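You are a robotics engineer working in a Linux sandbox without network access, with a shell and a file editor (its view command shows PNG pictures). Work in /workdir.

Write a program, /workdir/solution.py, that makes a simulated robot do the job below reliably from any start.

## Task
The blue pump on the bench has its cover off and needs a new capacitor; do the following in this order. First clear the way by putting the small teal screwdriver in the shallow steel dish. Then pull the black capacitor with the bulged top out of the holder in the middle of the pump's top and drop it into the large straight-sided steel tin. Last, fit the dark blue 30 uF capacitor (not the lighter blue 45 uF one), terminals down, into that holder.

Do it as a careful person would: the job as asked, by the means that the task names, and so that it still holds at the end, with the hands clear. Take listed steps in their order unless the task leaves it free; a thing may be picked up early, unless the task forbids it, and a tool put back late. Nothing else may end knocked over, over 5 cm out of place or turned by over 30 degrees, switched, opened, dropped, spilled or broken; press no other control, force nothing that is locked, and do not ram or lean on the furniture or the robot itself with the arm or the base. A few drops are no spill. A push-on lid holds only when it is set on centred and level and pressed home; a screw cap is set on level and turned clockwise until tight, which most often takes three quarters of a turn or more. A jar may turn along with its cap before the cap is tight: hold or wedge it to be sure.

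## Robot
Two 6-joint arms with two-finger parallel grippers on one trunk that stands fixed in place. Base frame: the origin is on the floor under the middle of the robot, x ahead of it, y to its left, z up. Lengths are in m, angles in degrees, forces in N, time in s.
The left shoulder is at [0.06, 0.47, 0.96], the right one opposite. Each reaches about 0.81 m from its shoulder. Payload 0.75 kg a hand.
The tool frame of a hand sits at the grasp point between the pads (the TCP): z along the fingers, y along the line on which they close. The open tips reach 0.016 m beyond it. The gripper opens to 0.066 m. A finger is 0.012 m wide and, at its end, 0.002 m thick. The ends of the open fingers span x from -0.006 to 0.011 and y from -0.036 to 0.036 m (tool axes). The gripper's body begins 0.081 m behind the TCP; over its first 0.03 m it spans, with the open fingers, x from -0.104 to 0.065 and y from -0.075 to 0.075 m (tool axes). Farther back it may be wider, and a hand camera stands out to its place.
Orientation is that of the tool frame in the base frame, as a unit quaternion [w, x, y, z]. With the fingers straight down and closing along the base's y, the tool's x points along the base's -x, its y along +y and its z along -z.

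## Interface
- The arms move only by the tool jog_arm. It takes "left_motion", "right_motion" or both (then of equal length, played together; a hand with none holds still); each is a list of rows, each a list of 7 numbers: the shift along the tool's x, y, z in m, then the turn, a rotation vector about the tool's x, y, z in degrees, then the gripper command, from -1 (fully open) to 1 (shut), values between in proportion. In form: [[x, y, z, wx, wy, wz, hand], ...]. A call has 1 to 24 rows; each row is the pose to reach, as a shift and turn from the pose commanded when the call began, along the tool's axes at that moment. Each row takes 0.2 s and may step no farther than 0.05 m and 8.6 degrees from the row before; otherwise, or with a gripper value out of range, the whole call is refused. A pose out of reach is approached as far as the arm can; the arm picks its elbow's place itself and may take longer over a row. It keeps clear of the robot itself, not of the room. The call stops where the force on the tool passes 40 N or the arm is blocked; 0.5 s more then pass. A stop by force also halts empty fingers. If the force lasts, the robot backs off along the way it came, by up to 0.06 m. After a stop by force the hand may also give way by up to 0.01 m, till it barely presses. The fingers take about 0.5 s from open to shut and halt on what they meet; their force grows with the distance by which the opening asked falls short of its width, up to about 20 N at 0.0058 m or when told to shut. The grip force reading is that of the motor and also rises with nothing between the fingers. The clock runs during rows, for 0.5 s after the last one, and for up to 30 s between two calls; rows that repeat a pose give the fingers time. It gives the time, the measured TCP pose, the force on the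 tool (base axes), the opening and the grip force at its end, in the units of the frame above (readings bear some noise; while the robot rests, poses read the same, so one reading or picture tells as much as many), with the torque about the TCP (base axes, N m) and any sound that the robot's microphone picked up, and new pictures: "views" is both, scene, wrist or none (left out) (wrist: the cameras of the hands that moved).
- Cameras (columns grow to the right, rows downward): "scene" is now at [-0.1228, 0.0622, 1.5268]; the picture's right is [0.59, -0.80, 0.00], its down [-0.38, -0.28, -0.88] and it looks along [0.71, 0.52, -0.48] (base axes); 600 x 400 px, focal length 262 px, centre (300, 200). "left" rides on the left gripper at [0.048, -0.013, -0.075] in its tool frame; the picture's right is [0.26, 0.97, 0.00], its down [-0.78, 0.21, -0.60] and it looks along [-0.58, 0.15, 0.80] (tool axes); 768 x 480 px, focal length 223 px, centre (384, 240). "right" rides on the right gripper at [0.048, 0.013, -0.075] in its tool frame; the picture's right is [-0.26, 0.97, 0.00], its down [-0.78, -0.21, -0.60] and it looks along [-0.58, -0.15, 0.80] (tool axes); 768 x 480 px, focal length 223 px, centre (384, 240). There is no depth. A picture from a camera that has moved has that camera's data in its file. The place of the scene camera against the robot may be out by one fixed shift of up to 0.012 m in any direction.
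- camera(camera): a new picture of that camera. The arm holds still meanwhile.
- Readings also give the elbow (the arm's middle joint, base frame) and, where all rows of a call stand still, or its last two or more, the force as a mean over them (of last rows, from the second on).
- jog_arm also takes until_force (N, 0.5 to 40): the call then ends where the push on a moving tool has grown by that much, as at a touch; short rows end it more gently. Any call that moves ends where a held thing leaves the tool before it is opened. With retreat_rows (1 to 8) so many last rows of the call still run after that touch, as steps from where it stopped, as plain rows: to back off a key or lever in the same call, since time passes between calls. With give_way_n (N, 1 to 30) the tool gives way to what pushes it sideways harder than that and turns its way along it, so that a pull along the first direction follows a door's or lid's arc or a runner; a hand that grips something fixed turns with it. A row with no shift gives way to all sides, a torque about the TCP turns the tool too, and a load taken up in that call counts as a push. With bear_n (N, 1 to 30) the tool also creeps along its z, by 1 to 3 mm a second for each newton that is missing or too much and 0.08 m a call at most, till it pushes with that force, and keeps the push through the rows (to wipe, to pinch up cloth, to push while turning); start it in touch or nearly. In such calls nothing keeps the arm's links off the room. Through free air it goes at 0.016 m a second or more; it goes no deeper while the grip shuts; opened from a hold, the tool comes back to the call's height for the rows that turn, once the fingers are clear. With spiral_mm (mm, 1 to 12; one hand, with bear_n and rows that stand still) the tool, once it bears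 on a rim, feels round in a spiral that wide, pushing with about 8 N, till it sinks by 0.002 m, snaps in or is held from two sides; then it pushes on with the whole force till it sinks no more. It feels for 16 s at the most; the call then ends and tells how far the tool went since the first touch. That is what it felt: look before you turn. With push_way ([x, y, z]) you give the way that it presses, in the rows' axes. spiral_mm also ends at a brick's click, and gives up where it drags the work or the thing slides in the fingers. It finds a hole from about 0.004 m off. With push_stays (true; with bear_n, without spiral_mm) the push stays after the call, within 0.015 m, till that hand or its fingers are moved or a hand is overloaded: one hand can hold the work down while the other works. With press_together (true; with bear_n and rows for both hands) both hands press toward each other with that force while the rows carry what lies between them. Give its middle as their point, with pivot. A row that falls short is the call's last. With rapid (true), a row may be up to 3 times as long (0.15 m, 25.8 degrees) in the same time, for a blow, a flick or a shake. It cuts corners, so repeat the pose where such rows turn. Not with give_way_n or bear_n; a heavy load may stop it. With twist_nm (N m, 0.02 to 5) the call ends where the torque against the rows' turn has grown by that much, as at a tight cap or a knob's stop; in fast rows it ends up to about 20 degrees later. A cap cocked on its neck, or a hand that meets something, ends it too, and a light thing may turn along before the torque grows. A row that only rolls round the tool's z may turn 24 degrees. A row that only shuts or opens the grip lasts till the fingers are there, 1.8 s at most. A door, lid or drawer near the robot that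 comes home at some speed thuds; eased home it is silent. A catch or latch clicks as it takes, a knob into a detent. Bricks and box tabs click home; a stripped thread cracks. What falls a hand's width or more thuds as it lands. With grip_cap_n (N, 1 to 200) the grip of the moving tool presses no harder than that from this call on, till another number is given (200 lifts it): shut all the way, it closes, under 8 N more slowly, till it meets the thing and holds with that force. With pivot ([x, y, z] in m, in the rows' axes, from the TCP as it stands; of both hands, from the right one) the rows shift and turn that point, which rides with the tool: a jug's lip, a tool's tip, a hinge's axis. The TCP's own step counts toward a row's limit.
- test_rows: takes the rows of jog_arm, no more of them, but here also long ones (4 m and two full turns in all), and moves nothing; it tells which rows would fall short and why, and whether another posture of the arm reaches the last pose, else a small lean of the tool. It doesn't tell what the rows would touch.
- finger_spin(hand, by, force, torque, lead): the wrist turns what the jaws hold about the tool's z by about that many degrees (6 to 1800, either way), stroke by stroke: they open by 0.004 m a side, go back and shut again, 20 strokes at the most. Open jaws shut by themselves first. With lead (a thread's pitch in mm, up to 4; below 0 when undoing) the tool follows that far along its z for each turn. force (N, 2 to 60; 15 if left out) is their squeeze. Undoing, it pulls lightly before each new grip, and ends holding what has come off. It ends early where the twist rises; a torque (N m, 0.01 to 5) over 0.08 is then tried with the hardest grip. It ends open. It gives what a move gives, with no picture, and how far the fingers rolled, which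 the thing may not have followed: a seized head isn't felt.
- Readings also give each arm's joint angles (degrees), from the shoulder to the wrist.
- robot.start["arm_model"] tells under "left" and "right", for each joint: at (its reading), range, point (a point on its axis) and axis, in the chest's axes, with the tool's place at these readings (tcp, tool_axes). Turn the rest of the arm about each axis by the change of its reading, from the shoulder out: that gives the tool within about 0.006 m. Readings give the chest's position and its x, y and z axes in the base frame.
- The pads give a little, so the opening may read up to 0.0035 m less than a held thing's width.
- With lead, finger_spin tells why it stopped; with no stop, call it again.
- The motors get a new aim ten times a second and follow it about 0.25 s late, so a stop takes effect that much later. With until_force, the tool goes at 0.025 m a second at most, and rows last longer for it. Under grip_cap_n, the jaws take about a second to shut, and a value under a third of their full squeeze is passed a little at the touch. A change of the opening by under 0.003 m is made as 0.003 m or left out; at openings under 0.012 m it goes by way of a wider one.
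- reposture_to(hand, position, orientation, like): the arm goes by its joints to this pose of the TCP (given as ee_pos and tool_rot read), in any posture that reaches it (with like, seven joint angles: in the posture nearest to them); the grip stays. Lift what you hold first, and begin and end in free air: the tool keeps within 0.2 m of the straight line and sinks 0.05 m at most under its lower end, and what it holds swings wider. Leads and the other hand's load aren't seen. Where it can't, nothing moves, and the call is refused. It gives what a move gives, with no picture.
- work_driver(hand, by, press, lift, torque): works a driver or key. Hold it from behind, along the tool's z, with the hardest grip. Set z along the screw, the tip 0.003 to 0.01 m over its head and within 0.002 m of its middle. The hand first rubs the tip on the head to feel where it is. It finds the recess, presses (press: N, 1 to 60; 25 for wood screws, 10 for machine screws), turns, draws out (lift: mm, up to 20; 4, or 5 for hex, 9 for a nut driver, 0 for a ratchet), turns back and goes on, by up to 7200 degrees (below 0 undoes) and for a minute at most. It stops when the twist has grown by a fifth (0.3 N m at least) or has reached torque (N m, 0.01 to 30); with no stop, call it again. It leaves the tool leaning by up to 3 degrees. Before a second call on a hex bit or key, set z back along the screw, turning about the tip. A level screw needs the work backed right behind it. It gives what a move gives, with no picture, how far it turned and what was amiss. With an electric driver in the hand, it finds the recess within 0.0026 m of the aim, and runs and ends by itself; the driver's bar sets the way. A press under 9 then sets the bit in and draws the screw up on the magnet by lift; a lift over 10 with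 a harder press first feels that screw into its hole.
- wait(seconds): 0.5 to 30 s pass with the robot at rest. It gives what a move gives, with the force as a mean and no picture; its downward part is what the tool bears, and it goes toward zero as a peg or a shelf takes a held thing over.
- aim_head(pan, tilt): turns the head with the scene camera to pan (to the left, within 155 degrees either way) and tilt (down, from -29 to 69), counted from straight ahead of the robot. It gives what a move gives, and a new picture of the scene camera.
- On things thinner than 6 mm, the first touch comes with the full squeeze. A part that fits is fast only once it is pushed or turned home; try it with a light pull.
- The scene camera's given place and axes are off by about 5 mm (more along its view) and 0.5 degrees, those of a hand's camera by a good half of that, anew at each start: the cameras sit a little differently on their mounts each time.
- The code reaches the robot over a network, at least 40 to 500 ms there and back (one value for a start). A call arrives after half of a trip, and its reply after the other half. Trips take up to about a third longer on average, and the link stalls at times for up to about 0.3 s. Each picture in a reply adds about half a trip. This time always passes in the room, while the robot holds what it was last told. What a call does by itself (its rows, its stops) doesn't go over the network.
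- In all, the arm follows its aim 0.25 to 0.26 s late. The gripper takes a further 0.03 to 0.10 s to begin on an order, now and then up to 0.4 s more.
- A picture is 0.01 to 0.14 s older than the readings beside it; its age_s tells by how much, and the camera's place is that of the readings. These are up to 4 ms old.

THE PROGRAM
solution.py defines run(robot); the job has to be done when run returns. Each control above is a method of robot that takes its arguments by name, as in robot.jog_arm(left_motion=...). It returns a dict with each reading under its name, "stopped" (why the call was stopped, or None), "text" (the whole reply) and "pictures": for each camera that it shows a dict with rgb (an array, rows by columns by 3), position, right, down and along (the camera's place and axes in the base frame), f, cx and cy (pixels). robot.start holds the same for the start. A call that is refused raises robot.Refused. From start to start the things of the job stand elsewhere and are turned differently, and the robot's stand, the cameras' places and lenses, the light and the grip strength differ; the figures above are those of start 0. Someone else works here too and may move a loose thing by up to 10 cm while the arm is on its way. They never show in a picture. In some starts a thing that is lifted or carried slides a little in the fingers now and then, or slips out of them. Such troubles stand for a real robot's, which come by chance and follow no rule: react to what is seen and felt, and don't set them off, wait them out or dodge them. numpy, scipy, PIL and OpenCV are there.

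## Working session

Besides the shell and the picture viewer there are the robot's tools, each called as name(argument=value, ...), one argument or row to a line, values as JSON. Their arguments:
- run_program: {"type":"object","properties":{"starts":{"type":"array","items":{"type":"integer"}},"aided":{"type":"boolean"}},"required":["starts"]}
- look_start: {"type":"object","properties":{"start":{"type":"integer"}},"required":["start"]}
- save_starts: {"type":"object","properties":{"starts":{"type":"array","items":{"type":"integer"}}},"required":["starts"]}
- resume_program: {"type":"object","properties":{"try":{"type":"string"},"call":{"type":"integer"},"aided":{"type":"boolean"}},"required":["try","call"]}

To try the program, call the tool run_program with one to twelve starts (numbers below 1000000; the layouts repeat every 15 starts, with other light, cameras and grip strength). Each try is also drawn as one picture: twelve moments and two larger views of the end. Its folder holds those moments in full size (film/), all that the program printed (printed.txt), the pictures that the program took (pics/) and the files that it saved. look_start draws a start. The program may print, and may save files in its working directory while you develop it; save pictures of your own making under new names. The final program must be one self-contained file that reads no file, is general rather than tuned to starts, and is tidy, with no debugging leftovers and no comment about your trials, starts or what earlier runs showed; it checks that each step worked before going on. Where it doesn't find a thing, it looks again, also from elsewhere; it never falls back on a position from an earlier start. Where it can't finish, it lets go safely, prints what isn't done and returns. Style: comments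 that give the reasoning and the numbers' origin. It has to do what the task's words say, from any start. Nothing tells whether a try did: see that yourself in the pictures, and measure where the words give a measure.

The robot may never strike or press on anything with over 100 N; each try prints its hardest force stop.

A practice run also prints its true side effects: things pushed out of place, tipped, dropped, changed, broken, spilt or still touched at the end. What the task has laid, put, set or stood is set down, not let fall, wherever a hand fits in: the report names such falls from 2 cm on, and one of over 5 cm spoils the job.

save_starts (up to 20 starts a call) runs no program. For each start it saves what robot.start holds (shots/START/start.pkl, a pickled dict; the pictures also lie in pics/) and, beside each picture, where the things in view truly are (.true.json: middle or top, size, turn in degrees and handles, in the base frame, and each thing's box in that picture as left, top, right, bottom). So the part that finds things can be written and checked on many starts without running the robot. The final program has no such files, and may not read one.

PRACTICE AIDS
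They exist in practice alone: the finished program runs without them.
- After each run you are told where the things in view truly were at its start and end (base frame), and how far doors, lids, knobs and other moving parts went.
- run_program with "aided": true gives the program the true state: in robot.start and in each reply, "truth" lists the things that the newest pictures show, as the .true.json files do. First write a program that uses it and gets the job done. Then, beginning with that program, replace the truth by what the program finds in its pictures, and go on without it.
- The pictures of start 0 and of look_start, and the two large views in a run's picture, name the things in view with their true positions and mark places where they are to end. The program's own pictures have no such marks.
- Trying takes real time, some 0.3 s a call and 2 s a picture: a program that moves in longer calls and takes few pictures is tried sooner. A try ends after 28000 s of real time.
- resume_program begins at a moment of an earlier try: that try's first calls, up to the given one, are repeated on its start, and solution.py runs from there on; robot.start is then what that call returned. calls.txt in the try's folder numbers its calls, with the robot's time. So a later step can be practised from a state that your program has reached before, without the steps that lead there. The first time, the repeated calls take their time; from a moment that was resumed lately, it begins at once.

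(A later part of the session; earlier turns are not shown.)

```bash
cd /workdir && cat parts/30_plan.py parts/40_view.py
```

```text
# ---------------------------------------------------------------- keeping clear

def post(at, radius, top, foot=0.0, hollow=False):
    """An upright cylinder; a hollow one is only its wall."""
    return [at[0], at[1], radius, top, foot, float(hollow)]


def pump_posts(deck, yaw):
    """The motor, its foot, four lugs with their studs, and the outlet with its flange."""
    posts = [post(deck, FLANGE_R, deck[2]), post(deck, 0.093, 0.90)]
    for k in range(4):
        stud = deck + level(yaw + (k + 0.5) * np.pi / 2) * STUD_XY * 2 ** 0.5
        posts += [post(stud, LUG_R, deck[2] - 0.002, deck[2] - 0.03), post(stud, STUD_R, deck[2] + STUD_RISE, deck[2])]
    pipe = deck + level(yaw + np.pi / 2) * PIPE_AT
    return posts + [post(pipe, PIPE_R, PIPE_TOP), post(pipe, 0.048, 0.94)]


def over_table(at):
    """The robot's own table, with 4 cm to spare."""
    return (at[..., 0] < 0.21) & (np.abs(at[..., 1]) < 0.67)


@dataclass
class Room:
    """What there is to keep clear of. Along the bench, `side` points left and `back` away from the
    robot. Only the stretch from `right` to `left`, and no farther back than `depth`, is taken to be
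    free; elsewhere the arm stays above the tallest things there, 1.07 m at the sides and 0.95 m behind.
    The vessels reach forward to `front`, and the bench ends within 0.04 m of that."""
    posts: np.ndarray
    back: np.ndarray
    side: np.ndarray
    right: float
    left: float
    front: float
    depth: float

    def within(self, at):
        """How far points lie inside the free stretch, along the bench."""
        return np.minimum(at @ self.side - self.right, self.left - at @ self.side)

    def on_bench(self, at, margin=0.0):
        return self.within(at) > margin and at @ self.back > self.front - 0.04 + margin

    def from_posts(self, at):
        px, py, radius, top, foot, hollow = self.posts.T
        x, y, z = np.moveaxis(at[..., None], -2, 0)
        side = np.sqrt((x - px) ** 2 + (y - py) ** 2) - radius
        side, over = np.where(hollow > 0, np.abs(side), side), np.maximum(z - top, foot - z)
        outside = np.sqrt(np.maximum(side, 0) ** 2 + np.maximum(over, 0) ** 2)
        return (outside + np.minimum(np.maximum(side, over), 0)).min(-1)

    def clearances(self, spheres):
        """The distance of each sphere from the posts, the bench, what is not known on it, and the
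        robot's own table."""
        at, z = spheres[..., :3], spheres[..., 2]
        beside = np.maximum(self.within(at), self.front - 0.04 - at @ self.back)
        unknown = np.minimum(np.maximum(beside, z - 1.08), np.maximum(self.depth - at @ self.back, z - 0.96))
        return np.min([self.from_posts(at), unknown, z - np.where(over_table(at), 0.85, BENCH)], 0) - spheres[..., 3]


# Roughly how far a radian of each joint takes the hand; the roll counts as it swings the load.
SWEEP = np.array([0.5, 0.5, 0.35, 0.1, 0.2, 0.08])


def route(arm, goal, room, shape, loaded):
    """A path of postures to `goal` that keeps 3.5 cm clear, or near its ends as much as they do.
    A load stays over the bench, so that it is not lost should it fall. The path is first sought
    by way of stations above and behind both ends, then among scattered ones."""
    def gap(q):
        return room.clearances(arm.body(q, shape)).min(-1)

    ends = np.array([arm.q, goal])
    end_gaps, end_depths = gap(ends), arm.pose(ends)[0] @ room.back
    stations = []
    for q in ends:
        p, R = arm.pose(q)
        stations.append(np.r_[q[0], arm.REST[1:3], q[3], max(q[4], 45 * DEG), q[5]])
        for up in np.array([0, 0.03, 0.06, 0.12, 0.22, 0.32])[:, None] * UP:
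            stations += [arm.solve(p + up + way, R) for way in (0, -0.06 * R[:, 2], -0.13 * level(q[0]),
                                                                0.06 * room.back, -0.06 * room.side)]
    stations = np.array([q for q in stations if q is not None])
    random = np.random.default_rng(0)
    for growth, slack in ((0.15, 0.01), (0.15, 0.01), (0.1, 0.02), (0.1, 0.04), (0.05, 0.08), (0.0, 1)):
        def free(q):
            # The margin grows with the distance from a tight end, as does the arm's straying.
            away = np.linalg.norm((q[:, None] - ends) * SWEEP, axis=-1)
            wanted = np.minimum((end_gaps + growth * away).min(1), 0.038) - 0.004
            front = np.minimum((end_depths + growth * away).min(1), room.front + 0.12) - slack if loaded else -np.inf
            return (gap(q) > wanted) & (arm.pose(q)[0] @ room.back > front)

        way = shortest_way(np.vstack([ends, stations[free(stations)]]), free)
        if way is not None:
            return way
        scatter = random.normal(size=(40, 6)) * np.array([10, 15, 15, 10, 15, 15]) * DEG
        stations = np.vstack([stations, np.clip(random.choice(stations, 40) + scatter, *arm.limits.T)])
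    raise Trouble("there is no free way for the arm")


def shortest_way(nodes, free):
    """From the first posture to the second. A link is only tested once a shortest way uses it."""
    lengths = np.linalg.norm((nodes[:, None] - nodes) * SWEEP, axis=-1) + 0.02
    tested = set()
    for _ in range(800):
        distance, before = dijkstra(lengths, indices=1, return_predecessors=True)
        if np.isinf(distance[0]):
            break
        way = [0]
        while way[-1] != 1:
            way.append(before[way[-1]])
        for a, b in zip(way, way[1:]):
            between = np.linspace(nodes[a], nodes[b], int(lengths[a, b] / 0.012) + 3)[1:-1]
            if (a, b) not in tested and not free(between).all():
                lengths[a, b] = lengths[b, a] = np.inf
                break
            tested.add((a, b))
        else:
            return nodes[way[1:]]
    return None


# ---------------------------------------------------------------- pictures

class View:
    """One picture with its camera, and the spheres that are known to block its sight."""

    def __init__(self, picture, blockers=(), arm=None):
        self.eye = np.array(picture["position"], float)
        self.axes = np.array([picture["right"], picture["down"], picture["along"]], float)
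        self.f, self.middle = picture["f"], np.array([picture["cx"], picture["cy"]])
        self.rgb = cv2.GaussianBlur(np.asarray(picture["rgb"], np.float32), (0, 0), 0.7)
        self.arm = arm
        if arm:
            self.mount = (self.eye - arm.read_p) @ arm.read_R, self.axes @ arm.read_R
            self.ride(arm.p, arm.R)
            # The grey fingers fill most of the lowest rows, and so give the camera's colour cast
            # away. They also mirror what is near, hence the median over its pictures.
            low = self.rgb[-70:].reshape(-1, 3)
            grey = low[low.sum(1) <= np.percentile(low.sum(1), 70)].mean(0) + 1
            arm.casts.append(grey / grey.mean())
            self.rgb /= np.median(arm.casts, 0)
        r, g, b = self.rgb.transpose(2, 0, 1)
        # Ratios to the brightness take out shading; the 30 keeps noise in dark parts small.
        total = r + g + b + 30
        self.light = np.log(total)
        self.red = (r - b) / total
        self.blue, self.dark = -self.red, -self.light
        self.teal = (g - r) / total
        # Blur would shift the edge of a ratio toward the darker side, and this one has to be exact.
        self.navy = (b - g) / total.mean()
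        self.pixels = np.stack(np.meshgrid(np.arange(r.shape[1]), np.arange(r.shape[0])), -1) + 0.5
        self.clear = np.pad(np.ones((r.shape[0] - 6, r.shape[1] - 6), np.uint8), 3)
        self.hide(blockers)

    def hide(self, spheres):
        """Leave out all that the given spheres cover."""
        rays = self.rays(self.pixels[1::2, 1::2])
        free = np.ones(rays.shape[:2], bool)
        for *centre, radius in spheres:
            offset = centre - self.eye
            free &= rays @ offset < np.sqrt(max(offset @ offset - radius ** 2, 0))
        self.clear = self.clear & cv2.resize(free.astype(np.uint8), self.clear.shape[::-1])

    def mask(self, pixels):
        """The convex hull of pixels."""
        hull = cv2.convexHull(np.clip(pixels - 0.5, -2000, 2000).astype(np.float32))
        return cv2.fillConvexPoly(np.zeros_like(self.clear), np.rint(hull * 16).astype(np.int32), 1, shift=4)

    def cover(self, points):
        """Leave out all that lies behind the hull of points."""
        points = points[(points - self.eye) @ self.axes[2] > 0.01]
        if len(points):
            self.clear = self.clear & (1 - self.mask(self.project(points)))

    def ride(self, p, R):
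        """Put a camera whose place is given in a hand's tool frame where that hand is."""
        eye, axes = self.mount
        self.eye, self.axes = p + R @ eye, axes @ R.T

    def project(self, points):
        seen = (points - self.eye) @ self.axes.T
        return seen[..., :2] / np.maximum(seen[..., 2:], 1e-4) * self.f + self.middle

    def rays(self, pixels):
        flat = (pixels - self.middle) / self.f
        return unit(np.concatenate([flat, np.ones_like(flat[..., :1])], -1) @ self.axes)

    def on_level(self, pixels, z):
        rays = self.rays(pixels)
        return self.eye + rays * (z - self.eye[2]) / np.minimum(rays[..., 2:], -0.05)

    def sample(self, image, points):
        """The image's values where points of the room appear."""
        at = self.project(points) - 0.5
        return map_coordinates(image, [at[..., 1], at[..., 0]], order=1, mode="nearest")

    def shows(self, points):
        return self.sample(self.clear, points) > 0


@dataclass
class Pose:
    """Place of a round thing: a point on its axis, and the axis."""
    at: np.ndarray
    axis: np.ndarray
    fit: float = 0.0

    @property
    def lies(self):
        return bool(self.axis[2] < 0.7)


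@dataclass
class Edge:
    """Points on an outline, the outline's direction there, and what marks it in a picture:
    a step down by `contrast` on the way out, or a bright line."""
    points: np.ndarray
    tangents: np.ndarray
    inside: np.ndarray
    image: np.ndarray
    contrast: float
    line: bool = False


def across(axis, hint=(0.3, 0.5, 0.8)):
    a = unit(hint - axis * (axis @ hint))
    return a, np.cross(axis, a)


def circle(at, axis, radius, count=72):
    """Points and tangents."""
    a, b = across(axis)
    angle = np.arange(count)[:, None] * 2 * np.pi / count
    out = np.cos(angle) * a + np.sin(angle) * b
    return at + radius * out, np.cross(axis, out)


def snap(view, pose, edges_of, reaches, sway):
    """Move a pose until its edges lie on the picture's. Each round looks `reach` pixels to both
    sides of every edge point and solves for a shift and a tilt by robust least squares; `sway`
    is the tilt (radians) that counts like one pixel of misfit. fit is the share of points met."""
    at, axis, fit = pose.at, pose.axis, 0.0
    for reach in reaches:
        rows, gaps, weights, count = [], [], [], 0
        for edge in edges_of(at, axis):
            seen = view.shows(edge.points)
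            points, sight = edge.points[seen], edge.points[seen] - view.eye
            out = unit(np.cross(edge.tangents[seen], sight))
            out *= np.sign(((points - edge.inside) * out).sum(1, keepdims=True))
            pixel = np.linalg.norm(sight, axis=1, keepdims=True) / view.f
            steps = np.arange(-reach - 3, reach + 3.01, 0.5)
            profile = view.sample(edge.image, points[:, None] + (out * pixel)[:, None] * steps[:, None])
            if edge.line:
                signal = profile[:, 5:-5] - (profile[:, :-10] + profile[:, 10:]) / 2
            else:
                signal = profile[:, 3:-7] - profile[:, 7:-3]
            best = signal[:, 1:-1].argmax(1) + 1
            low, top, high = (signal[np.arange(len(best)), best + k] for k in (-1, 0, 1))
            gaps.append(steps[best + 5] + np.clip((high - low) / (4 * (2 * top - low - high) + 1e-9), -0.25, 0.25))
            weights.append(np.clip(top / edge.contrast, 0, 1) ** 2 * (top >= np.maximum(low, high)))
            rows.append(np.c_[out, np.cross(points - at, out)] / pixel)
            count += len(points)
        if count < 12:
            return Pose(pose.at, pose.axis, 0.0)
        rows, gaps, weights = np.vstack(rows), np.concatenate(gaps), np.concatenate(weights)
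        stiff = np.diag([1 / 0.02 ** 2] * 3 + [1 / sway ** 2] * 3)
        back = np.r_[pose.at - at, np.cross(axis, pose.axis)]
        step = np.zeros(6)
        for spread in np.geomspace(reach, max(reach / 6, 0.6), 6):
            w = weights / (1 + ((gaps - rows @ step) / spread) ** 2) ** 2
            step = np.linalg.solve(rows.T @ (rows * w[:, None]) + stiff, rows.T @ (w * gaps) + stiff @ back)
        fit = (weights * (np.abs(gaps - rows @ step) < 1.5)).sum() / count
        at, axis = at + step[:3], turn(step[3:]) @ axis
    return Pose(at, axis, fit)
```

```bash
cd /workdir && cat parts/50_find.py parts/60_moves.py
```

```text
# ---------------------------------------------------------------- finding round things

@dataclass(frozen=True)
class Ring:
    """A circle on a thing, `rise` above its top face, and what marks it in a picture."""
    radius: float
    rise: float
    image: str
    contrast: float
    line: bool = False


# Contrasts are about half of what these edges show in a dim, hazy picture.
DECK_RINGS = (Ring(DECK_R, 0.0, "red", 0.04), Ring(FLANGE_R, 0.0, "blue", 0.04),
              Ring(RING_R, 0.001, "light", 0.2, line=True))
DISH_RINGS = (Ring(DISH_R - 0.002, 0.0, "light", 0.06, line=True), Ring(DISH_R - 0.0015, 0.0, "blue", 0.015),
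              Ring(DISH_FLOOR_R, -0.036, "light", 0.1))
TIN_RINGS = (Ring(TIN_R - 0.001, 0.0, "light", 0.1, line=True),)
# From afar the tin's thin rim is faint, and the dark wall inside it has to help.
FAR_TIN_RINGS = (Ring(TIN_R - 0.001, 0.0, "light", 0.05, line=True), Ring(TIN_R - 0.005, 0.0, "dark", 0.2))


def level_grid(around, half, cell):
    t = np.arange(-half, half + cell / 2, cell)
    return around + np.stack([*np.meshgrid(t, t, indexing="ij"), np.zeros((len(t), len(t)))], -1)


def ring_votes(view, ring, grid, cell, margin):
    """For each inner cell of a level grid: the share of the ring round it that is marked in
    the picture, and the share that is in sight."""
    flat = view.sample(getattr(view, ring.image), grid + ring.rise * UP) / ring.contrast
    seen = view.shows(grid + ring.rise * UP)
    count = len(grid) - 2 * margin
    votes, sight = np.zeros((2, count, count))

    def shifted(image, way, extra):
        i, j = np.rint(way[:2] * (ring.radius / cell + extra)).astype(int) + margin
        return image[i:i + count, j:j + count]

    ways = level(np.arange(48) * 2 * np.pi / 48)
    for way in ways:
        inner, on, outer = (shifted(flat, way, extra) for extra in (-2, 0, 2))
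        signal = on - np.maximum(inner, outer) if ring.line else inner - outer
        votes += np.clip(signal, -0.5, 1) * shifted(seen, way, 0)
        sight += shifted(seen, way, 0)
    return votes / len(ways), sight / len(ways)


def find_rings(view, rings, around, half, lifts=(0.0,), allowed=None):
    """The best place for an upright round thing within `half` of `around`, at any of the given
    changes of height. Its fit is the vote, less for a thing that is partly hidden."""
    cell = max(np.linalg.norm(around - view.eye) / view.f, 0.0015)
    margin = int(max(ring.radius for ring in rings) / cell) + 4
    grid = level_grid(around, half + margin * cell, cell)
    inner = grid[margin:-margin, margin:-margin]
    free = True if allowed is None else allowed(inner)
    best = Pose(around, UP, 0.0)
    for lift in lifts:
        votes, sight = np.mean([ring_votes(view, ring, grid + lift * UP, cell, margin) for ring in rings], 0)
        score = votes / np.sqrt(np.maximum(sight, 0.3)) * free
        peak = np.unravel_index(score.argmax(), score.shape)
        if score[peak] > best.fit:
            best = Pose(inner[peak] + lift * UP, UP, score[peak])
    return best


def snap_rings(view, rings, guesses, sway):
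    """The best fit of a round thing from any of the guesses."""
    def edges(at, axis):
        return [Edge(*circle(at + ring.rise * axis, axis, ring.radius), at + ring.rise * axis,
                     getattr(view, ring.image), ring.contrast, ring.line) for ring in rings]
    return max((snap(view, pose, edges, (8, 6, 4, 3, 2), sway) for pose in guesses), key=lambda pose: pose.fit)


def find_pump(view, allowed):
    """The pump from afar: where a column of its size is steel blue, and the air round it is not."""
    r, g, b = view.rgb.transpose(2, 0, 1)
    steel = (view.blue > np.median(view.blue) + 0.08) & (b - g < 0.62 * (b - r)) & (b - r < 0.55 * b)
    steel = cv2.blur(steel.astype(np.float32), (3, 3))
    grid = level_grid(np.zeros(3), 1.3, 0.01)
    side = unit(np.cross(grid - view.eye, UP))

    def share(offsets, heights):
        return np.mean([view.sample(steel, grid + x * side + z * UP) for x in offsets for z in heights], 0)

    body = np.linspace(BENCH, DECK - 0.05, 10)
    score = (share(np.linspace(-0.06, 0.06, 5), body) - 0.6 * share((-0.11, 0.11), body)
             - 0.4 * share((-0.04, 0, 0.04), (BENCH - 0.13, BENCH - 0.1, DECK, DECK + 0.03)))
    peak = np.unravel_index((score * allowed(grid)).argmax(), score.shape)
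    return Pose(at_height(grid[peak], DECK), UP, score[peak])


def pump_yaw(view, deck):
    """The way that the pump is turned, by the red lead on its deck; None if that is hidden."""
    r, g, b = view.rgb.transpose(2, 0, 1)
    points = deck + 0.004 * UP + level(np.arange(360) * DEG) * np.linspace(0.031, 0.043, 5)[:, None, None]
    redness, seen = view.sample((r - g) / (r + g + b + 30), points), view.shows(points)
    if seen.mean() < 0.5:
        return None
    lead = uniform_filter1d(((redness - np.median(redness[seen])) * seen).mean(0), 5, mode="wrap")
    return lead.argmax() * DEG - LEAD_AT if lead.max() > 0.035 else None


def bare(view, spot):
    """Whether the bench round a spot has the warm tone of the wood near by, as far as it shows."""
    points = level_grid(spot, 0.15, 0.005).reshape(-1, 3)
    points = points[view.shows(points)]
    tone = view.sample(view.red, points)
    odd = np.abs(tone - np.percentile(tone, 65))[apart(points, spot) < 0.045] > 0.06
    return odd.sum() <= 0.2 * len(odd)


# ---------------------------------------------------------------- finding the loose things

def navy(view):
    """(blue - green) / (blue - red) is 0.70 to 0.85 on the 30 uF sleeve and 0.5 to 0.65 on the 45 uF one."""
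    r, g, b = view.rgb.transpose(2, 0, 1)
    return (b - g > 0.66 * (b - r)) & (b - g > 0.22 * b + 6)


def teal(view):
    """The same ratio is 0.2 to 0.35 on the screwdriver's handle, and 0.5 on the pump's paint."""
    r, g, b = view.rgb.transpose(2, 0, 1)
    return (b - g < 0.42 * (b - r)) & (view.teal > 0.055) & (b > 0.9 * g)


def black(view):
    """Darker than the bench, and without a tone: shadows on wood, and the tin's inside, are warm."""
    return (view.light < np.percentile(view.light[view.clear > 0], 65) - 0.35) & (np.abs(view.red + 0.015) < 0.035)


@dataclass(eq=False)
class Vessel:
    """`at` is the middle of its rim; `doubts` are places where a close look did not find it."""
    name: str
    rings: tuple
    far_rings: tuple
    radius: float
    top: float
    floor: float
    at: np.ndarray = None
    doubts: list = field(default_factory=list)


@dataclass(eq=False)
class Thing:
    """A loose thing. Its body is a cylinder; its pose is that cylinder's middle, with the axis toward
    a capacitor's top or the screwdriver's blade. `profile` lists radii and heights of its coloured
    part. It is best gripped with the fingers dipping by `pitch`; `last` is where it left them."""
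    name: str
    radius: float
    half: float
    profile: tuple
    colour: callable
    image: str
    contrast: float
    pitch: float
    vessel: Vessel = None
    blade: float = 0.0
    pose: Pose = None
    last: np.ndarray = None
    doubts: list = field(default_factory=list)

    def opening(self, tight=False):
        """Some 10 mm to spare on each side, or 4 mm where it is tight."""
        return 2 * self.radius + (0.008 if tight else 0.018 if self.blade else 0.021)

    def spheres(self, at, axis):
        end = (self.half - self.radius) * axis
        body = beads(at - end, at + end, self.radius, 5)
        if not self.blade:
            return body
        return np.vstack([body, beads(at + end, at + (self.half + self.blade) * axis, 0.0025, 8)[2:]])

    def height(self, axis):
        """How far its middle is above its lowest point."""
        rise = axis[..., 2]
        return np.maximum(self.half * np.abs(rise) + self.radius * np.sqrt(np.maximum(1 - rise ** 2, 0)),
                          -(self.half + self.blade) * rise)

    def resting(self, spot, axis):
        """Its pose when it rests on the level of `spot`, with its middle right above that."""
        return Pose(spot + self.height(axis) * UP, axis)


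def outline(view, thing, at, axis):
    """Points and tangents, evenly spread on the silhouette of a thing's coloured part."""
    points = np.vstack([circle(at + height * axis, axis, radius, 60)[0] for radius, height in thing.profile])
    pixels = np.clip(view.project(points), -2000, 2000).astype(np.float32)
    corners = cv2.convexHull(pixels, returnPoints=False).ravel()
    after = np.roll(corners, -1)
    lengths = np.linalg.norm(pixels[after] - pixels[corners], axis=1)
    index, share = np.divmod(np.interp(np.arange(0.5, 90) / 90 * lengths.sum(), np.r_[0, lengths.cumsum()],
                                       np.arange(len(corners) + 1)), 1)
    start, end = points[corners[index.astype(int)]], points[after[index.astype(int)]]
    return start + share[:, None] * (end - start), end - start


def hide_thing(view, thing, pose, floor=0.0):
    """Leave out what a thing covers, with 1 mm to spare, down to `floor`."""
    profile = [*thing.profile, (0.002, thing.half + thing.blade)]
    points = np.vstack([circle(pose.at + height * pose.axis, pose.axis, radius + 0.001)[0] for radius, height in profile])
    view.cover(np.maximum(points, [-np.inf, -np.inf, floor]))


def overlap(view, thing, pose, mask):
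    """Intersection over union of a mask and a thing's silhouette, where they are in sight."""
    shape = view.mask(view.project(outline(view, thing, pose.at, pose.axis)[0]))
    return (shape & mask & view.clear).sum() / max(((shape | mask) & view.clear).sum(), 0.6 * shape.sum(), 1)


def patches(view, thing, around):
    """Masks of the patches of a thing's colour that are large enough to be it, with print and
    glare filled in. As a patch may run into a fainter neighbour, its stronger part is offered too."""
    scale = view.f / np.linalg.norm(around - view.eye)
    gap, least = int(0.12 * thing.radius * scale) * 2 + 1, max(0.2 * (thing.radius * scale) ** 2 * np.pi, 5)

    def parts(mask):
        mask = cv2.morphologyEx(mask & view.clear, cv2.MORPH_CLOSE, np.ones((gap, gap), np.uint8))
        count, labels, stats, _ = cv2.connectedComponentsWithStats(mask)
        return [labels == k for k in range(1, count) if stats[k, 4] >= least]

    strength, whole = getattr(view, thing.image), parts(thing.colour(view))
    cores = [core for part in whole for core in parts(part & (strength > np.percentile(strength[part], (10, 90)).mean()))]
    return [view.mask(view.pixels[part]) for part in whole + cores]


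def find_thing(view, thing, around, half):
    """Poses, best first, in which the thing would look like a patch within `half` of `around`
    if it stood or lay on that level. Which end of a lying thing is which is left open."""
    def match(mask, middle, axis):
        height = around[2] + thing.height(axis)
        # The near end looms larger, so the silhouette's middle is not the thing's.
        shape = cv2.moments(view.project(outline(view, thing, view.on_level(middle, height), axis)[0]).astype(np.float32))
        at = view.on_level(2 * middle - np.array([shape["m10"], shape["m01"]]) / (shape["m00"] + 1e-9), height)
        return Pose(at, axis, overlap(view, thing, Pose(at, axis), mask))

    found = []
    for mask in patches(view, thing, around):
        middle = view.pixels[mask > 0].mean(0)
        if apart(view.on_level(middle, around[2] + thing.radius), around) < half:
            heading = max(np.arange(6) * 30 * DEG, key=lambda heading: match(mask, middle, level(heading)).fit)
            found.append(max((match(mask, middle, axis) for axis in level(heading + np.arange(-16, 17, 4) * DEG)),
                             key=lambda pose: pose.fit))
            found += [] if thing.blade else [match(mask, middle, UP)]
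    return sorted(found, key=lambda pose: -pose.fit)


def snap_thing(view, thing, guesses, sway, floor=0.0):
    """The best fit of a capacitor's outline from any of the guesses. Below `floor` it is hidden."""
    def edges(at, axis):
        points, tangents = outline(view, thing, at, axis)
        shown = points[:, 2] > floor
        return [Edge(points[shown], tangents[shown], at, getattr(view, thing.image), thing.contrast)]
    return max((snap(view, pose, edges, (10, 6, 3, 2), sway) for pose in guesses), key=lambda pose: pose.fit)


def fit_capacitor(view, thing, guesses):
    """Good fits near the guesses; as a neighbour may have spoilt those, each is also tried 1 cm
    to all sides. The 45 uF one has much the same outline and is navy in its shade, but a quarter
    or more of it is a greener blue that the 30 uF one never shows."""
    poses = [snap_thing(view, thing, [Pose(guess.at + shift, guess.axis)], 2 * DEG)
             for guess in guesses for shift in level_grid(np.zeros(3), 0.01, 0.01).reshape(-1, 3)]
    r, g, b = view.rgb.transpose(2, 0, 1)
    colour, azure = thing.colour(view), g - r > 0.29 * b

    def sound(pose):
        points = outline(view, thing, pose.at, pose.axis)[0]
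        shape = view.mask(view.project(points)) & view.clear > 0
        return view.shows(points).mean() > 0.6 and azure[shape].mean() < 0.12 < colour[shape].mean()
    return [pose for pose in poses if pose.fit > 0.6 and sound(pose)]


def top_way(view, pose):
    """The 30 uF capacitor's pose with the axis turned to its top. That face is blue, the one with
    the terminals is black and brass. Seen from the side, the terminals' end has a silver band
    where the other shows the warm wood."""
    (radius, low), _, (_, high) = SLEEVE
    middle, half = pose.at + (low + high) / 2 * pose.axis, (high - low) / 2
    near = pose.axis * np.sign((view.eye - middle) @ pose.axis)
    sight = unit(view.eye - middle - half * near)
    if sight @ near > 0.2:
        top_near = np.median(view.sample(view.blue, circle(middle + half * near, near, 0.007)[0])) > 0.05
    else:
        beyond = (half + np.linspace(0.002, 0.006, 5))[:, None] * near
        side = middle + radius * across(near, sight)[0]
        top_near = view.sample(view.red, side + beyond).mean() > view.sample(view.red, side - beyond).mean()
    axis = near if top_near else -near
    return Pose(middle - (low + high) / 2 * axis, axis, pose.fit)


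def blade_way(view, pose):
    """The axis of a lying screwdriver, turned to the blade: on that side the handle has its waist,
    and so about 40 % less of its colour."""
    along, beside = np.linspace(0.008, 0.02, 9)[:, None, None], np.linspace(-0.008, 0.008, 17)[:, None]

    def colour(way):
        return np.maximum(view.sample(view.teal, pose.at + along * way + beside * np.cross(UP, way)), 0).sum()
    return min(pose.axis, -pose.axis, key=colour)


# ---------------------------------------------------------------- choosing how to hold

YAWS = np.arange(-180, 180, 6) * DEG
TILTS = (-20, -10, 0, 10, 20)
# An empty hand stops to look at these distances from where it is going. A load would hide that
# place from there, so a full hand first looks from a little ABOVE where it is to sink.
FAR, NEAR, ABOVE = 0.10, 0.045, 0.025


@dataclass(eq=False)
class Grip:
    """How a thing sits in a hand: its middle and its axis in tool axes. For a `tight` grip the
    fingers come in with only 4 mm to spare on each side. `width` is what they read once shut on it."""
    arm: Arm
    at: np.ndarray
    axis: np.ndarray
    tight: bool = False
    cost: float = 0.0
    width: float = 0.0

    def __post_init__(self):
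        # The hand's pitch, and the small roll, at which the thing is upright.
        self.pitch = np.arctan2(-self.axis[2], self.axis[0])
        self.roll = tilt_to(unit(self.axis * [1, 0, 1]), self.axis)


def grips_for(thing, arm):
    """The ways to take a thing. A capacitor is held 71 mm from its foot, which keeps the fingers
    over the pump's studs, and far enough out for the camera to see that foot; one that has fallen
    over may be held at its other end too. The thin handle is held by the very tips, as they meet
    what it lies on; where its middle is hemmed in, its ends or the shaft will do."""
    grips = []
    for pitch, tight in product(np.arange(-180, 180, 4) * DEG, (False, True)):
        axis = np.array([np.cos(pitch), 0, -np.sin(pitch)])
        if thing.blade:
            holds = [(0.0, 0, 0.0127), (0.017, 1, 0.012), (-0.014, 1.2, 0.012)]
            # Wide fingers could take in a stud along with the shaft. Those that lean over the
            # handle have to take the shaft farther out.
            holds += [(0.034 + 0.018 * max(axis[2], 0), 2, 0.005)] * bool(tight and axis[2] < 0.7)
        else:
            holds = [(0.071 - thing.half, 0, 0.0385)] + [(-0.02, 0, 0.0385)] * thing.pose.lies
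        pads = [0.002, 0, 0.012 if thing.blade else 0.009 if tight else 0.003]
        grips += [Grip(arm, pads - hold * axis, axis, tight, cost + 1.2 * tight, width) for hold, cost, width in holds]
    return grips


@dataclass(eq=False)
class Site:
    """A place where a thing is taken or put. Each row of `ways` is a yaw of the hand, a lean of
    the thing from upright, a bank of the hand to its side, a height to let go from and a cost;
    `lift` is how far the thing has to rise straight up to come free. Beyond the `steepest` pitch
    the camera would not see the work. The goal of a step is `final`, and takes the screwdriver
    by its whole length."""
    spot: np.ndarray
    ways: np.ndarray
    lift: float = 0.03
    steepest: float = 122 * DEG
    final: bool = False

    def tcp(self, thing, grip, R):
        axis = R @ grip.axis
        at = self.spot + thing.height(axis)[..., None] * UP
        return at - R @ grip.at - self.final * thing.blade / 2 * axis * [1, 1, 0]


def upright(leans=(0,), drops=(0.0,)):
    return np.array([(yaw, lean * DEG, 0, drop, abs(np.sin(lean * DEG)) + 20 * drop)
                     for yaw in YAWS for lean in leans for drop in drops])


def lying(headings, twists=(0,), tilts=(0,), banks=(0,)):
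    """The fingers may close `twists` off square and `banks` off level, and the thing be `tilts` off level."""
    return np.array([(heading + (twist + 90 - 90 * way) * DEG, (90 * way + tilt) * DEG, bank * DEG, 0,
                      (twist / 30) ** 2 + (tilt / 20) ** 2 + (bank / 30) ** 2)
                     for heading in headings for way in (1, -1) for twist in twists for tilt in tilts for bank in banks])


def stand_off(R, distance):
    """From a hand's goal to where it waits: back along the fingers, and somewhat higher."""
    return distance * (0.35 * UP - R[..., 2])


class Move:
    """The cheapest way for a hand with a grip to be at a site: far from the joints' limits, at a
    good pitch, and if `near` is given, close to that posture. The hand does not lean far beyond
    the site, where the bench is not known to be free. Testing for room takes long, so `cost` is
    only a lower bound until `fit` has been called."""

    def __init__(self, thing, grip, site, near=None):
        arm = grip.arm
        self.grip, self.site, self.cost, self.R, self.drop = grip, site, np.inf, None, 0.0
        yaw, lean = site.ways.T[:2]
        pitch = (grip.pitch + lean) % (2 * np.pi)
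        fingers = level(yaw) * np.cos(pitch)[:, None]
        beyond = np.maximum(-fingers @ level(bearing(site.spot - arm.shoulder)), 0)
        possible = (pitch > 14 * DEG) & (pitch < site.steepest) & (beyond < 0.55)
        possible &= apart(site.spot - arm.wrist * fingers, arm.shoulder) < 0.64
        if not possible.any():
            return
        (yaw, _, bank, drop, cost), pitch = site.ways[possible].T, pitch[possible]
        R = about_z(yaw) @ about(bank, 1, 2) @ aim(0.0, pitch) @ grip.roll
        p = site.tcp(thing, grip, R)
        low, high = p + drop[:, None] * UP, p + site.lift * UP
        q = arm.postures(np.array([low, high, low + stand_off(R, NEAR), high + ABOVE * UP, low + stand_off(R, FAR)]), R)
        cost = cost + 6 * beyond[possible] + np.minimum(3 * (pitch - thing.pitch) ** 2, 1.2) + grip.cost / 2
        cost += arm.strain(q).max(0) + 0.1 * q[0, :, 3] ** 2
        if near is not None:
            cost += 0.4 * np.linalg.norm((q[0] - near) * SWEEP, axis=1)
        cost[~(np.abs(q - q[0]).max((0, 2)) < 80 * DEG)] = np.inf
        self.cost = cost.min()
        self.options = [(cost[k], q[:, k], R[k], drop[k]) for k in np.argsort(cost)[:60] if np.isfinite(cost[k])]

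    def fit(self, room, shape):
        """Add the cost of coming close to anything. The hand is known best near its tips, where it
        is measured against the work. They may touch what the thing rests on, so they count as 1 cm higher."""
        def clearances(q):
            body = arm.body(q, shape)
            body[:, :len(shape), 2] += 0.01 * (shape[:, 2] > 0)
            return room.clearances(body)

        if np.isinf(self.cost) or self.R is not None:
            return
        arm, self.cost = self.grip.arm, np.inf
        wanted = np.r_[np.minimum(0.012 + 0.2 * np.linalg.norm(shape[:, :3], axis=1), 0.04), np.full(8, 0.04)]
        wanted = wanted + np.array([[0, 0, 0.005, 0.01, 0.01]]).T
        lowest = clearances(np.array([option[1][0] for option in self.options])).min(1)
        for (cost, q, R, drop), gap in zip(self.options, lowest):
            if cost < self.cost and gap > 0.002:
                gaps = clearances(q)
                cost += 3 * np.maximum(1 - gaps / wanted, 0).max() ** 2
                if gaps.min() > 0.002 and cost < self.cost:
                    self.cost, self.R, self.drop = cost, R, drop
```

```bash
cd /workdir && sed -n 1,340p parts/70_job.py
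```

```text
# ---------------------------------------------------------------- knowing what is where

# To a hand that is 6 degrees off, things may seem this much too high or too low.
LIFTS = np.arange(-0.03, 0.031, 0.0075).reshape(3, 3)


class Scene:
    """All that is known of the bench, and how pictures keep it up to date. What has no known
    place, or has lost it, is None."""

    def __init__(self, robot):
        self.robot = robot
        self.arms = [Arm(robot, "left"), Arm(robot, "right")]
        self.dish = Vessel("dish", DISH_RINGS, DISH_RINGS, DISH_R, DISH_TOP, DISH_FLOOR)
        self.tin = Vessel("tin", TIN_RINGS, FAR_TIN_RINGS, TIN_R, TIN_TOP, TIN_FLOOR)
        self.driver = Thing("screwdriver", 0.0068, 0.0245, HANDLE, teal, "teal", 0.06, 55 * DEG, self.dish, blade=0.040)
        self.old = Thing("bulged capacitor", 0.020, 0.0405, BULGED, black, "dark", 0.2, 35 * DEG, self.tin)
        self.new = Thing("30 uF capacitor", 0.020, 0.0412, SLEEVE, navy, "navy", 0.08, 26 * DEG)
        self.vessels, self.things = (self.dish, self.tin), (self.driver, self.old, self.new)
        self.deck = self.yaw = None
        self.held = self.grip = None

    def note(self, *a):
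        pass

    def room(self, without=None):
        """The bench is taken to be free for 0.27 m beside the pump and the vessels, and for
        0.07 m behind the job's things."""
        posts = pump_posts(self.deck, self.yaw or 0.0) + [post(arm.shoulder, 0.08, 1.0) for arm in self.arms]
        back, side = level(self.yaw or 0.0), level((self.yaw or 0.0) + np.pi / 2)
        large, front = [self.deck], self.deck @ back - 0.17
        for vessel in self.vessels:
            if vessel.at is not None:
                posts += [post(vessel.at, vessel.radius, vessel.top, hollow=True),
                          post(vessel.at, vessel.radius, vessel.floor - 0.004)]
                large.append(vessel.at)
                front = min(front, vessel.at @ back - vessel.radius)
        for thing in self.things:
            if thing.pose and thing not in (self.held, without):
                posts += [post(s, s[3], s[2] + s[3] + 0.009 * (thing is self.old) * thing.pose.axis[2])
                          for s in thing.spheres(thing.pose.at, thing.pose.axis)]
        small = [thing.pose.at for thing in self.things if thing.pose]
        return Room(np.array(posts), back, side, min(large @ side) - 0.27, max(large @ side) + 0.27,
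                    front, max((large + small + [self.deck + 0.05 * back]) @ back) + 0.07)

    def shape(self, arm):
        if self.held and self.grip.arm is arm:
            return np.vstack([arm.hand(arm.width), self.held.spheres(self.grip.at, self.grip.axis)])
        return arm.hand(max(arm.width, arm.opening))

    def vessel_under(self, at):
        return next((v for v in self.vessels if v.at is not None and apart(at, v.at) < v.radius - 0.01), None)

    def level_under(self, at):
        vessel = self.vessel_under(at)
        return vessel.floor if vessel else DECK if apart(at, self.deck) < FLANGE_R + 0.015 else BENCH

    def on_pump(self, thing):
        return thing is not self.held and thing.pose is not None and thing.pose.at[2] > PIPE_TOP

    def in_holder(self, thing):
        return self.on_pump(thing) and thing.pose.axis[2] > 0.9 and apart(thing.pose.at, self.deck) < 0.008

    def is_home(self, thing):
        if thing.vessel:
            return self.vessel_under(thing.pose.at) is thing.vessel
        return self.in_holder(thing) and thing.pose.at[2] - thing.half < DECK - HOLDER_DEPTH + 0.005

    def reachable(self, at):
        return (np.minimum(*(apart(at, arm.shoulder) for arm in self.arms)) < 0.82) & (at[..., 0] > 0) & ~over_table(at)

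    def plausible(self, item, at):
        """A place is ruled out once two close looks have found nothing there."""
        return self.reachable(at) & (sum(apart(at, doubt) < 0.05 for doubt in item.doubts) < 2)

    # -- pictures

    def head_view(self, pan, tilt):
        reply = self.robot.aim_head(pan=float(np.clip(pan / DEG, -150, 150)), tilt=float(min(tilt / DEG, 68)))
        blockers = []
        for arm in self.arms:
            elbow = arm.frames(arm.q)[0]
            blockers += [arm.body(arm.q, self.shape(arm)) + [0, 0, 0, 0.014], beads(arm.shoulder, elbow, 0.045, 8),
                         beads(elbow, elbow, 0.08, 1),
                         beads(arm.shoulder, arm.shoulder - 0.1 * UP, 0.1, 2)]
        return View(reply["pictures"]["scene"], np.vstack(blockers))

    def hand_view(self, arm):
        """A picture of a hand's camera. A load is measured in it, and then left out of it."""
        view = View(self.robot.camera(camera=arm.side)["pictures"][arm.side], arm.blockers(), arm)
        if self.held and self.grip.arm is arm:
            self.see_load(view)
        return view

    def learn(self, view, pose, height, noise):
        """A thing at a known height tells how the hand is off. Returns its place as seen with
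        that correction."""
        arm, pixel = view.arm, view.project(pose.at)
        arm.calibrate((pose.at - arm.p) @ arm.R, pose.axis @ arm.R, height, noise)
        view.ride(arm.p, arm.R)
        return view.on_level(pixel, height)

    def load(self):
        arm = self.grip.arm
        return Pose(arm.p + arm.R @ self.grip.at, arm.R @ self.grip.axis)

    def see_load(self, view):
        """A capacitor may have slid down or swung in the fingers; it stays square to them."""
        thing, arm, pose = self.held, view.arm, self.load()
        if arm.shut:
            raise Trouble(f"the {thing.name} has slipped out")
        floor = DECK if apart(pose.at, self.deck) < 0.01 else 0
        if not thing.blade:
            square = arm.R @ unit(self.grip.axis * [1, 0, 1])
            guesses = [Pose(pose.at - slide * UP, square) for slide in (0, 0.012, 0.025)]
            seen = snap_thing(view, thing, guesses, 2 * DEG, floor)
            self.note("load", seen.fit, (seen.at - arm.p) @ arm.R, seen.axis @ arm.R)
            if seen.fit > 0.45:
                seen = top_way(view, seen) if thing is self.new and thing.pose.lies else seen
                pose, self.grip = seen, Grip(arm, (seen.at - arm.p) @ arm.R, seen.axis @ arm.R)
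        hide_thing(view, thing, pose, floor)

    def see_deck(self, view):
        """Where a load hides the far half of the rings, their tilt is better known than seen."""
        sway, tilt_noise = (0.5 * DEG, 3 * DEG) if self.held and self.held.radius > 0.01 else (2 * DEG, 0.5 * DEG)
        for half in (0.03, 0.13):
            guesses = [find_rings(view, DECK_RINGS, self.deck, half, lifts) for lifts in LIFTS]
            deck, clear = snap_rings(view, DECK_RINGS, [Pose(self.deck, UP), *guesses], sway), view.clear
            for thing in filter(self.in_holder, self.things):
                hide_thing(view, thing, Pose(deck.at + thing.pose.at - self.deck, UP), deck.at[2])
            deck, view.clear = snap_rings(view, DECK_RINGS, [deck], sway), clear
            self.note("deck", deck.fit, deck.at, deck.axis, view.arm.offsets / DEG)
            if deck.fit > 0.55:
                break
        else:
            raise Trouble("the pump's top is not seen")
        shift = self.learn(view, deck, DECK, (0.002, 0.0002, tilt_noise)) - self.deck
        for thing in filter(self.on_pump, self.things):
            thing.pose = Pose(thing.pose.at + shift, thing.pose.axis)
        self.deck = self.deck + shift

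    def vote_vessel(self, view, vessel, rings, around, half, lifts):
        others = [v.at for v in self.vessels if v is not vessel and v.at is not None] + [self.deck]
        return find_rings(view, rings, at_height(around, vessel.top), half, lifts,
                          lambda at: self.plausible(vessel, at) & np.all([apart(at, o) > 0.11 for o in others], 0))

    def spot_vessel(self, view, vessel):
        """It is first sought where it was, as the fingers may half hide it. It may have been
        moved by 0.1 m. True fits meet 0.6 or more of the rings, false ones under 0.3."""
        for half in (0.04, 0.13):
            rough = self.vote_vessel(view, vessel, vessel.rings, vessel.at, half, LIFTS.ravel()[1:-1])
            fine = snap_rings(view, vessel.rings, [Pose(vessel.at, UP), rough], 1 * DEG)
            self.note(vessel.name, rough.fit, fine.fit, fine.at)
            if fine.fit > 0.5:
                vessel.at = self.learn(view, fine, vessel.top, (9, 0.004, 4 * DEG))
                return True
        return False

    def see_vessel(self, view, vessel):
        if not self.spot_vessel(view, vessel):
            vessel.doubts.append(vessel.at)
            vessel.at = None
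            raise Trouble(f"the {vessel.name} is not where it was")

    def spot_in_holder(self, view, thing):
        guesses = [thing.resting(self.deck - depth * UP, UP) for depth in (HOLDER_DEPTH, 0.025, 0.005)]
        pose = snap_thing(view, thing, guesses, 2 * DEG, DECK + 0.003)
        self.note("holder", thing.name, pose.fit, pose.at - self.deck, pose.axis)
        depth = DECK + thing.half - pose.at[2]
        if pose.fit > 0.45 and apart(pose.at, self.deck) < 0.012 and 0 < depth < HOLDER_DEPTH + 0.008:
            return Pose(self.deck + (thing.half - min(depth, HOLDER_DEPTH)) * UP, UP)
        return None

    def spot_in_vessel(self, view, thing):
        """There it may lean any way and be half hidden, so it is only asked that a seventh of its
        side's worth of its colour shows in the vessel's mouth, seen from 35 degrees above or more."""
        vessel = thing.vessel
        if vessel.at is None or 0.7 * apart(view.eye, vessel.at) > view.eye[2] - vessel.top or not self.spot_vessel(view, vessel):
            return None
        floor = at_height(vessel.at, vessel.floor)
        mouth = view.mask(view.project(circle(vessel.at, UP, vessel.radius - 0.008)[0]))
        side = 4 * thing.radius * thing.half * (view.f / np.linalg.norm(floor + thing.radius * UP - view.eye)) ** 2
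        share = (thing.colour(view) & mouth & view.clear).sum() / side
        self.note("in vessel", thing.name, share)
        return thing.resting(floor, level(self.yaw) if thing.blade else UP) if share > 1 / 7 else None

    def spot_resting(self, view, thing, around, half, levels):
        """The best pose of a thing that stands or lies near `around` on one of the levels."""
        def likely(pose):
            # The grey spares that stand on the bench pass for the black capacitor.
            spare = thing is self.old and not pose.lies and apart(pose.at, thing.last) > 0.14
            resting = abs(pose.at[2] - thing.height(pose.axis) - self.level_under(pose.at)) < 0.03
            return resting and not spare and self.plausible(thing, pose.at) and (not view.arm or room.on_bench(pose.at))

        room = self.room()
        poses = [pose for z in levels for pose in find_thing(view, thing, at_height(around, z), half)
                 if self.level_under(pose.at) == z and likely(pose)]
        poses = sorted(poses, key=lambda pose: 0.4 * apart(pose.at, around) - pose.fit)[:3]
        self.note(thing.name, poses)
        if not view.arm:
            # From as far as the head, standing and lying look alike.
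            return next((pose for pose in poses if not pose.lies and pose.fit > 0.4), None)
        if not thing.blade:
            poses = list(filter(likely, fit_capacitor(view, thing, poses + [thing.pose] * bool(thing.pose))))
        pose = max(poses, key=lambda pose: pose.fit, default=None)
        self.note(thing.name, len(poses), pose)
        if pose is None or pose.fit < 0.6:
            return None
        if thing.blade:
            return Pose(pose.at, blade_way(view, pose))
        if thing is self.new and pose.lies:
            pose = top_way(view, pose)
        axis = unit(pose.axis * [1, 1, 0]) if pose.lies else UP
        # A first sighting is not sure enough to correct the hand by.
        noise = (9, 0.002, 9 if pose.lies else 1.5 * DEG) if thing.pose else (9, 9, 9)
        return Pose(self.learn(view, pose, self.level_under(pose.at) + thing.height(axis), noise), axis)

    def spot(self, view, thing, around, half, with_pump):
        """Where a hand's picture shows a thing; None if it does not."""
        if with_pump:
            pose = (not thing.blade and self.spot_in_holder(view, thing)) or self.spot_resting(view, thing, around, half, [DECK])
            if pose:
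                return pose
        view = copy(view)
        pipe = self.deck + level((self.yaw or 0.0) + np.pi / 2) * PIPE_AT
        for at, radius, top in ((self.deck, FLANGE_R, DECK), (pipe, PIPE_R, PIPE_TOP)):
            view.cover(np.vstack([circle(at_height(at, z), UP, radius)[0] for z in (BENCH + 0.06, top)]))
        return (thing.vessel and self.spot_in_vessel(view, thing)
                or self.spot_resting(view, thing, around, half, [DISH_FLOOR, TIN_FLOOR, BENCH]))

    def see_thing(self, arm, thing, half):
        """A close look at a thing, and at what it is on or in."""
        view, with_pump, vessel = self.hand_view(arm), self.on_pump(thing), self.vessel_under(thing.pose.at)
        if with_pump:
            self.see_deck(view)
        elif vessel:
            self.see_vessel(view, vessel)
        pose = self.spot(view, thing, thing.pose.at, half, with_pump)
        if pose is None:
            self.doubt(thing)
            raise Trouble(f"the {thing.name} is not where it was")
        thing.pose = pose

    def doubt(self, thing):
        thing.doubts.append(thing.pose.at)
        thing.pose = None


# ---------------------------------------------------------------- the job

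# Putting a thing down to take it anew costs as much as two joints at their limits.
RELAY = 2.5


class Job(Scene):
    def __init__(self, robot):
        super().__init__(robot)
        self.taken = []
        # After each trouble the choice among good ways gets more varied, so as not to repeat it.
        self.variety, self.random = 0.0, np.random.default_rng(0)

    # -- getting about

    def travel(self, arm, p, R):
        q = arm.solve(p, R)
        if q is None:
            raise Trouble("a pose is out of reach")
        for other in self.arms:
            if other is not arm:
                self.park(other)
        self.go(arm, q)

    def go(self, arm, goal):
        """The arm halts at each corner of its way, or it would cut them."""
        self.arm = arm
        for q in route(arm, goal, self.room(), self.shape(arm), self.held and self.grip.arm is arm):
            arm.follow([q])

    def park(self, arm):
        if not arm.at_rest():
            self.go(arm, arm.rest())

    # -- searching

    def look_at(self, target, distance, turn_by=0.0):
        """The picture of the nearer hand, or of the one with a load, as it points at a place from
        at least that far. The place then shows above the fingers. Nothing if no posture is free."""
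        arm = self.grip.arm if self.held else min(self.arms, key=lambda arm: apart(arm.shoulder, target))
        arm.opening, room = 0.0 if self.held else FULL_OPENING, self.room()
        for far, pitch in product(distance + np.arange(0, 0.25, 0.06), np.r_[46:15:-4, 50:91:5] * DEG):
            R = aim(bearing(target - arm.shoulder) + turn_by, pitch)
            p = target - far * R[:, 2] + 0.08 * UP
            q = arm.solve(p, R)
            if (q is not None and arm.strain(q) < 0.6 and (not self.held or p @ room.back > room.front + 0.03)
                    and room.clearances(arm.body(q, self.shape(arm))).min() > 0.04):
                self.travel(arm, p, R)
                yield self.hand_view(arm)
                return

    def lookouts(self):
        """Pictures of the bench. What has slipped is first sought where that happened. Then come
        the head's picture, those from over the pump, and those of each stretch of the bench,
        from high up and from close by."""
        lost = [thing.last for thing in self.things if thing.pose is None and thing.last is not None]
        for at in lost:
            yield from self.look_at(at_height(at, self.level_under(at)), 0.2)
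        for arm in self.arms * (not self.held):
            self.park(arm)
        way = self.deck - 0.25 * UP - self.robot.start["pictures"]["scene"]["position"]
        yield self.head_view(bearing(way), np.arctan2(-way[2], np.hypot(*way[:2])))
        for turn_by in (0.25, -0.25, 0.6):
            yield from self.look_at(self.deck, 0.1, turn_by)
        if self.yaw is None:
            return
        room = self.room()
        stretches = [at_height(along * room.side + (self.deck @ room.back - 0.05) * room.back, BENCH)
                     for along in np.linspace(room.right + 0.12, room.left - 0.12, 5)]
        for distance, target in product((0.2, 0.38), sorted(stretches, key=lambda at: apart(at, [*lost, self.deck][0]))):
            yield from self.look_at(target, distance)

    def seek_pump(self):
        """From afar, with the head turned this way and that until it shows well. An arm may hide
        it; they start above all things, and the way to their rest only leads higher."""
        for arm in self.arms:
            if not arm.at_rest():
                arm.follow([arm.rest()])
        found = []
        for pan in (self.robot.start["head pan, tilt"][0], 0, 50, -50, 100, -100):
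            found.append(find_pump(self.head_view(pan * DEG, 35 * DEG), self.reachable))
            self.note("pump", found[-1])
            if found[-1].fit > 0.55:
                break
        self.deck = max(found, key=lambda pose: pose.fit).at
        self.old.pose, self.old.last = self.old.resting(self.deck - HOLDER_DEPTH * UP, UP), self.deck

    def missing(self):
        return (["pump"] * (self.yaw is None) + [v.name for v in self.vessels if v.at is None]
```

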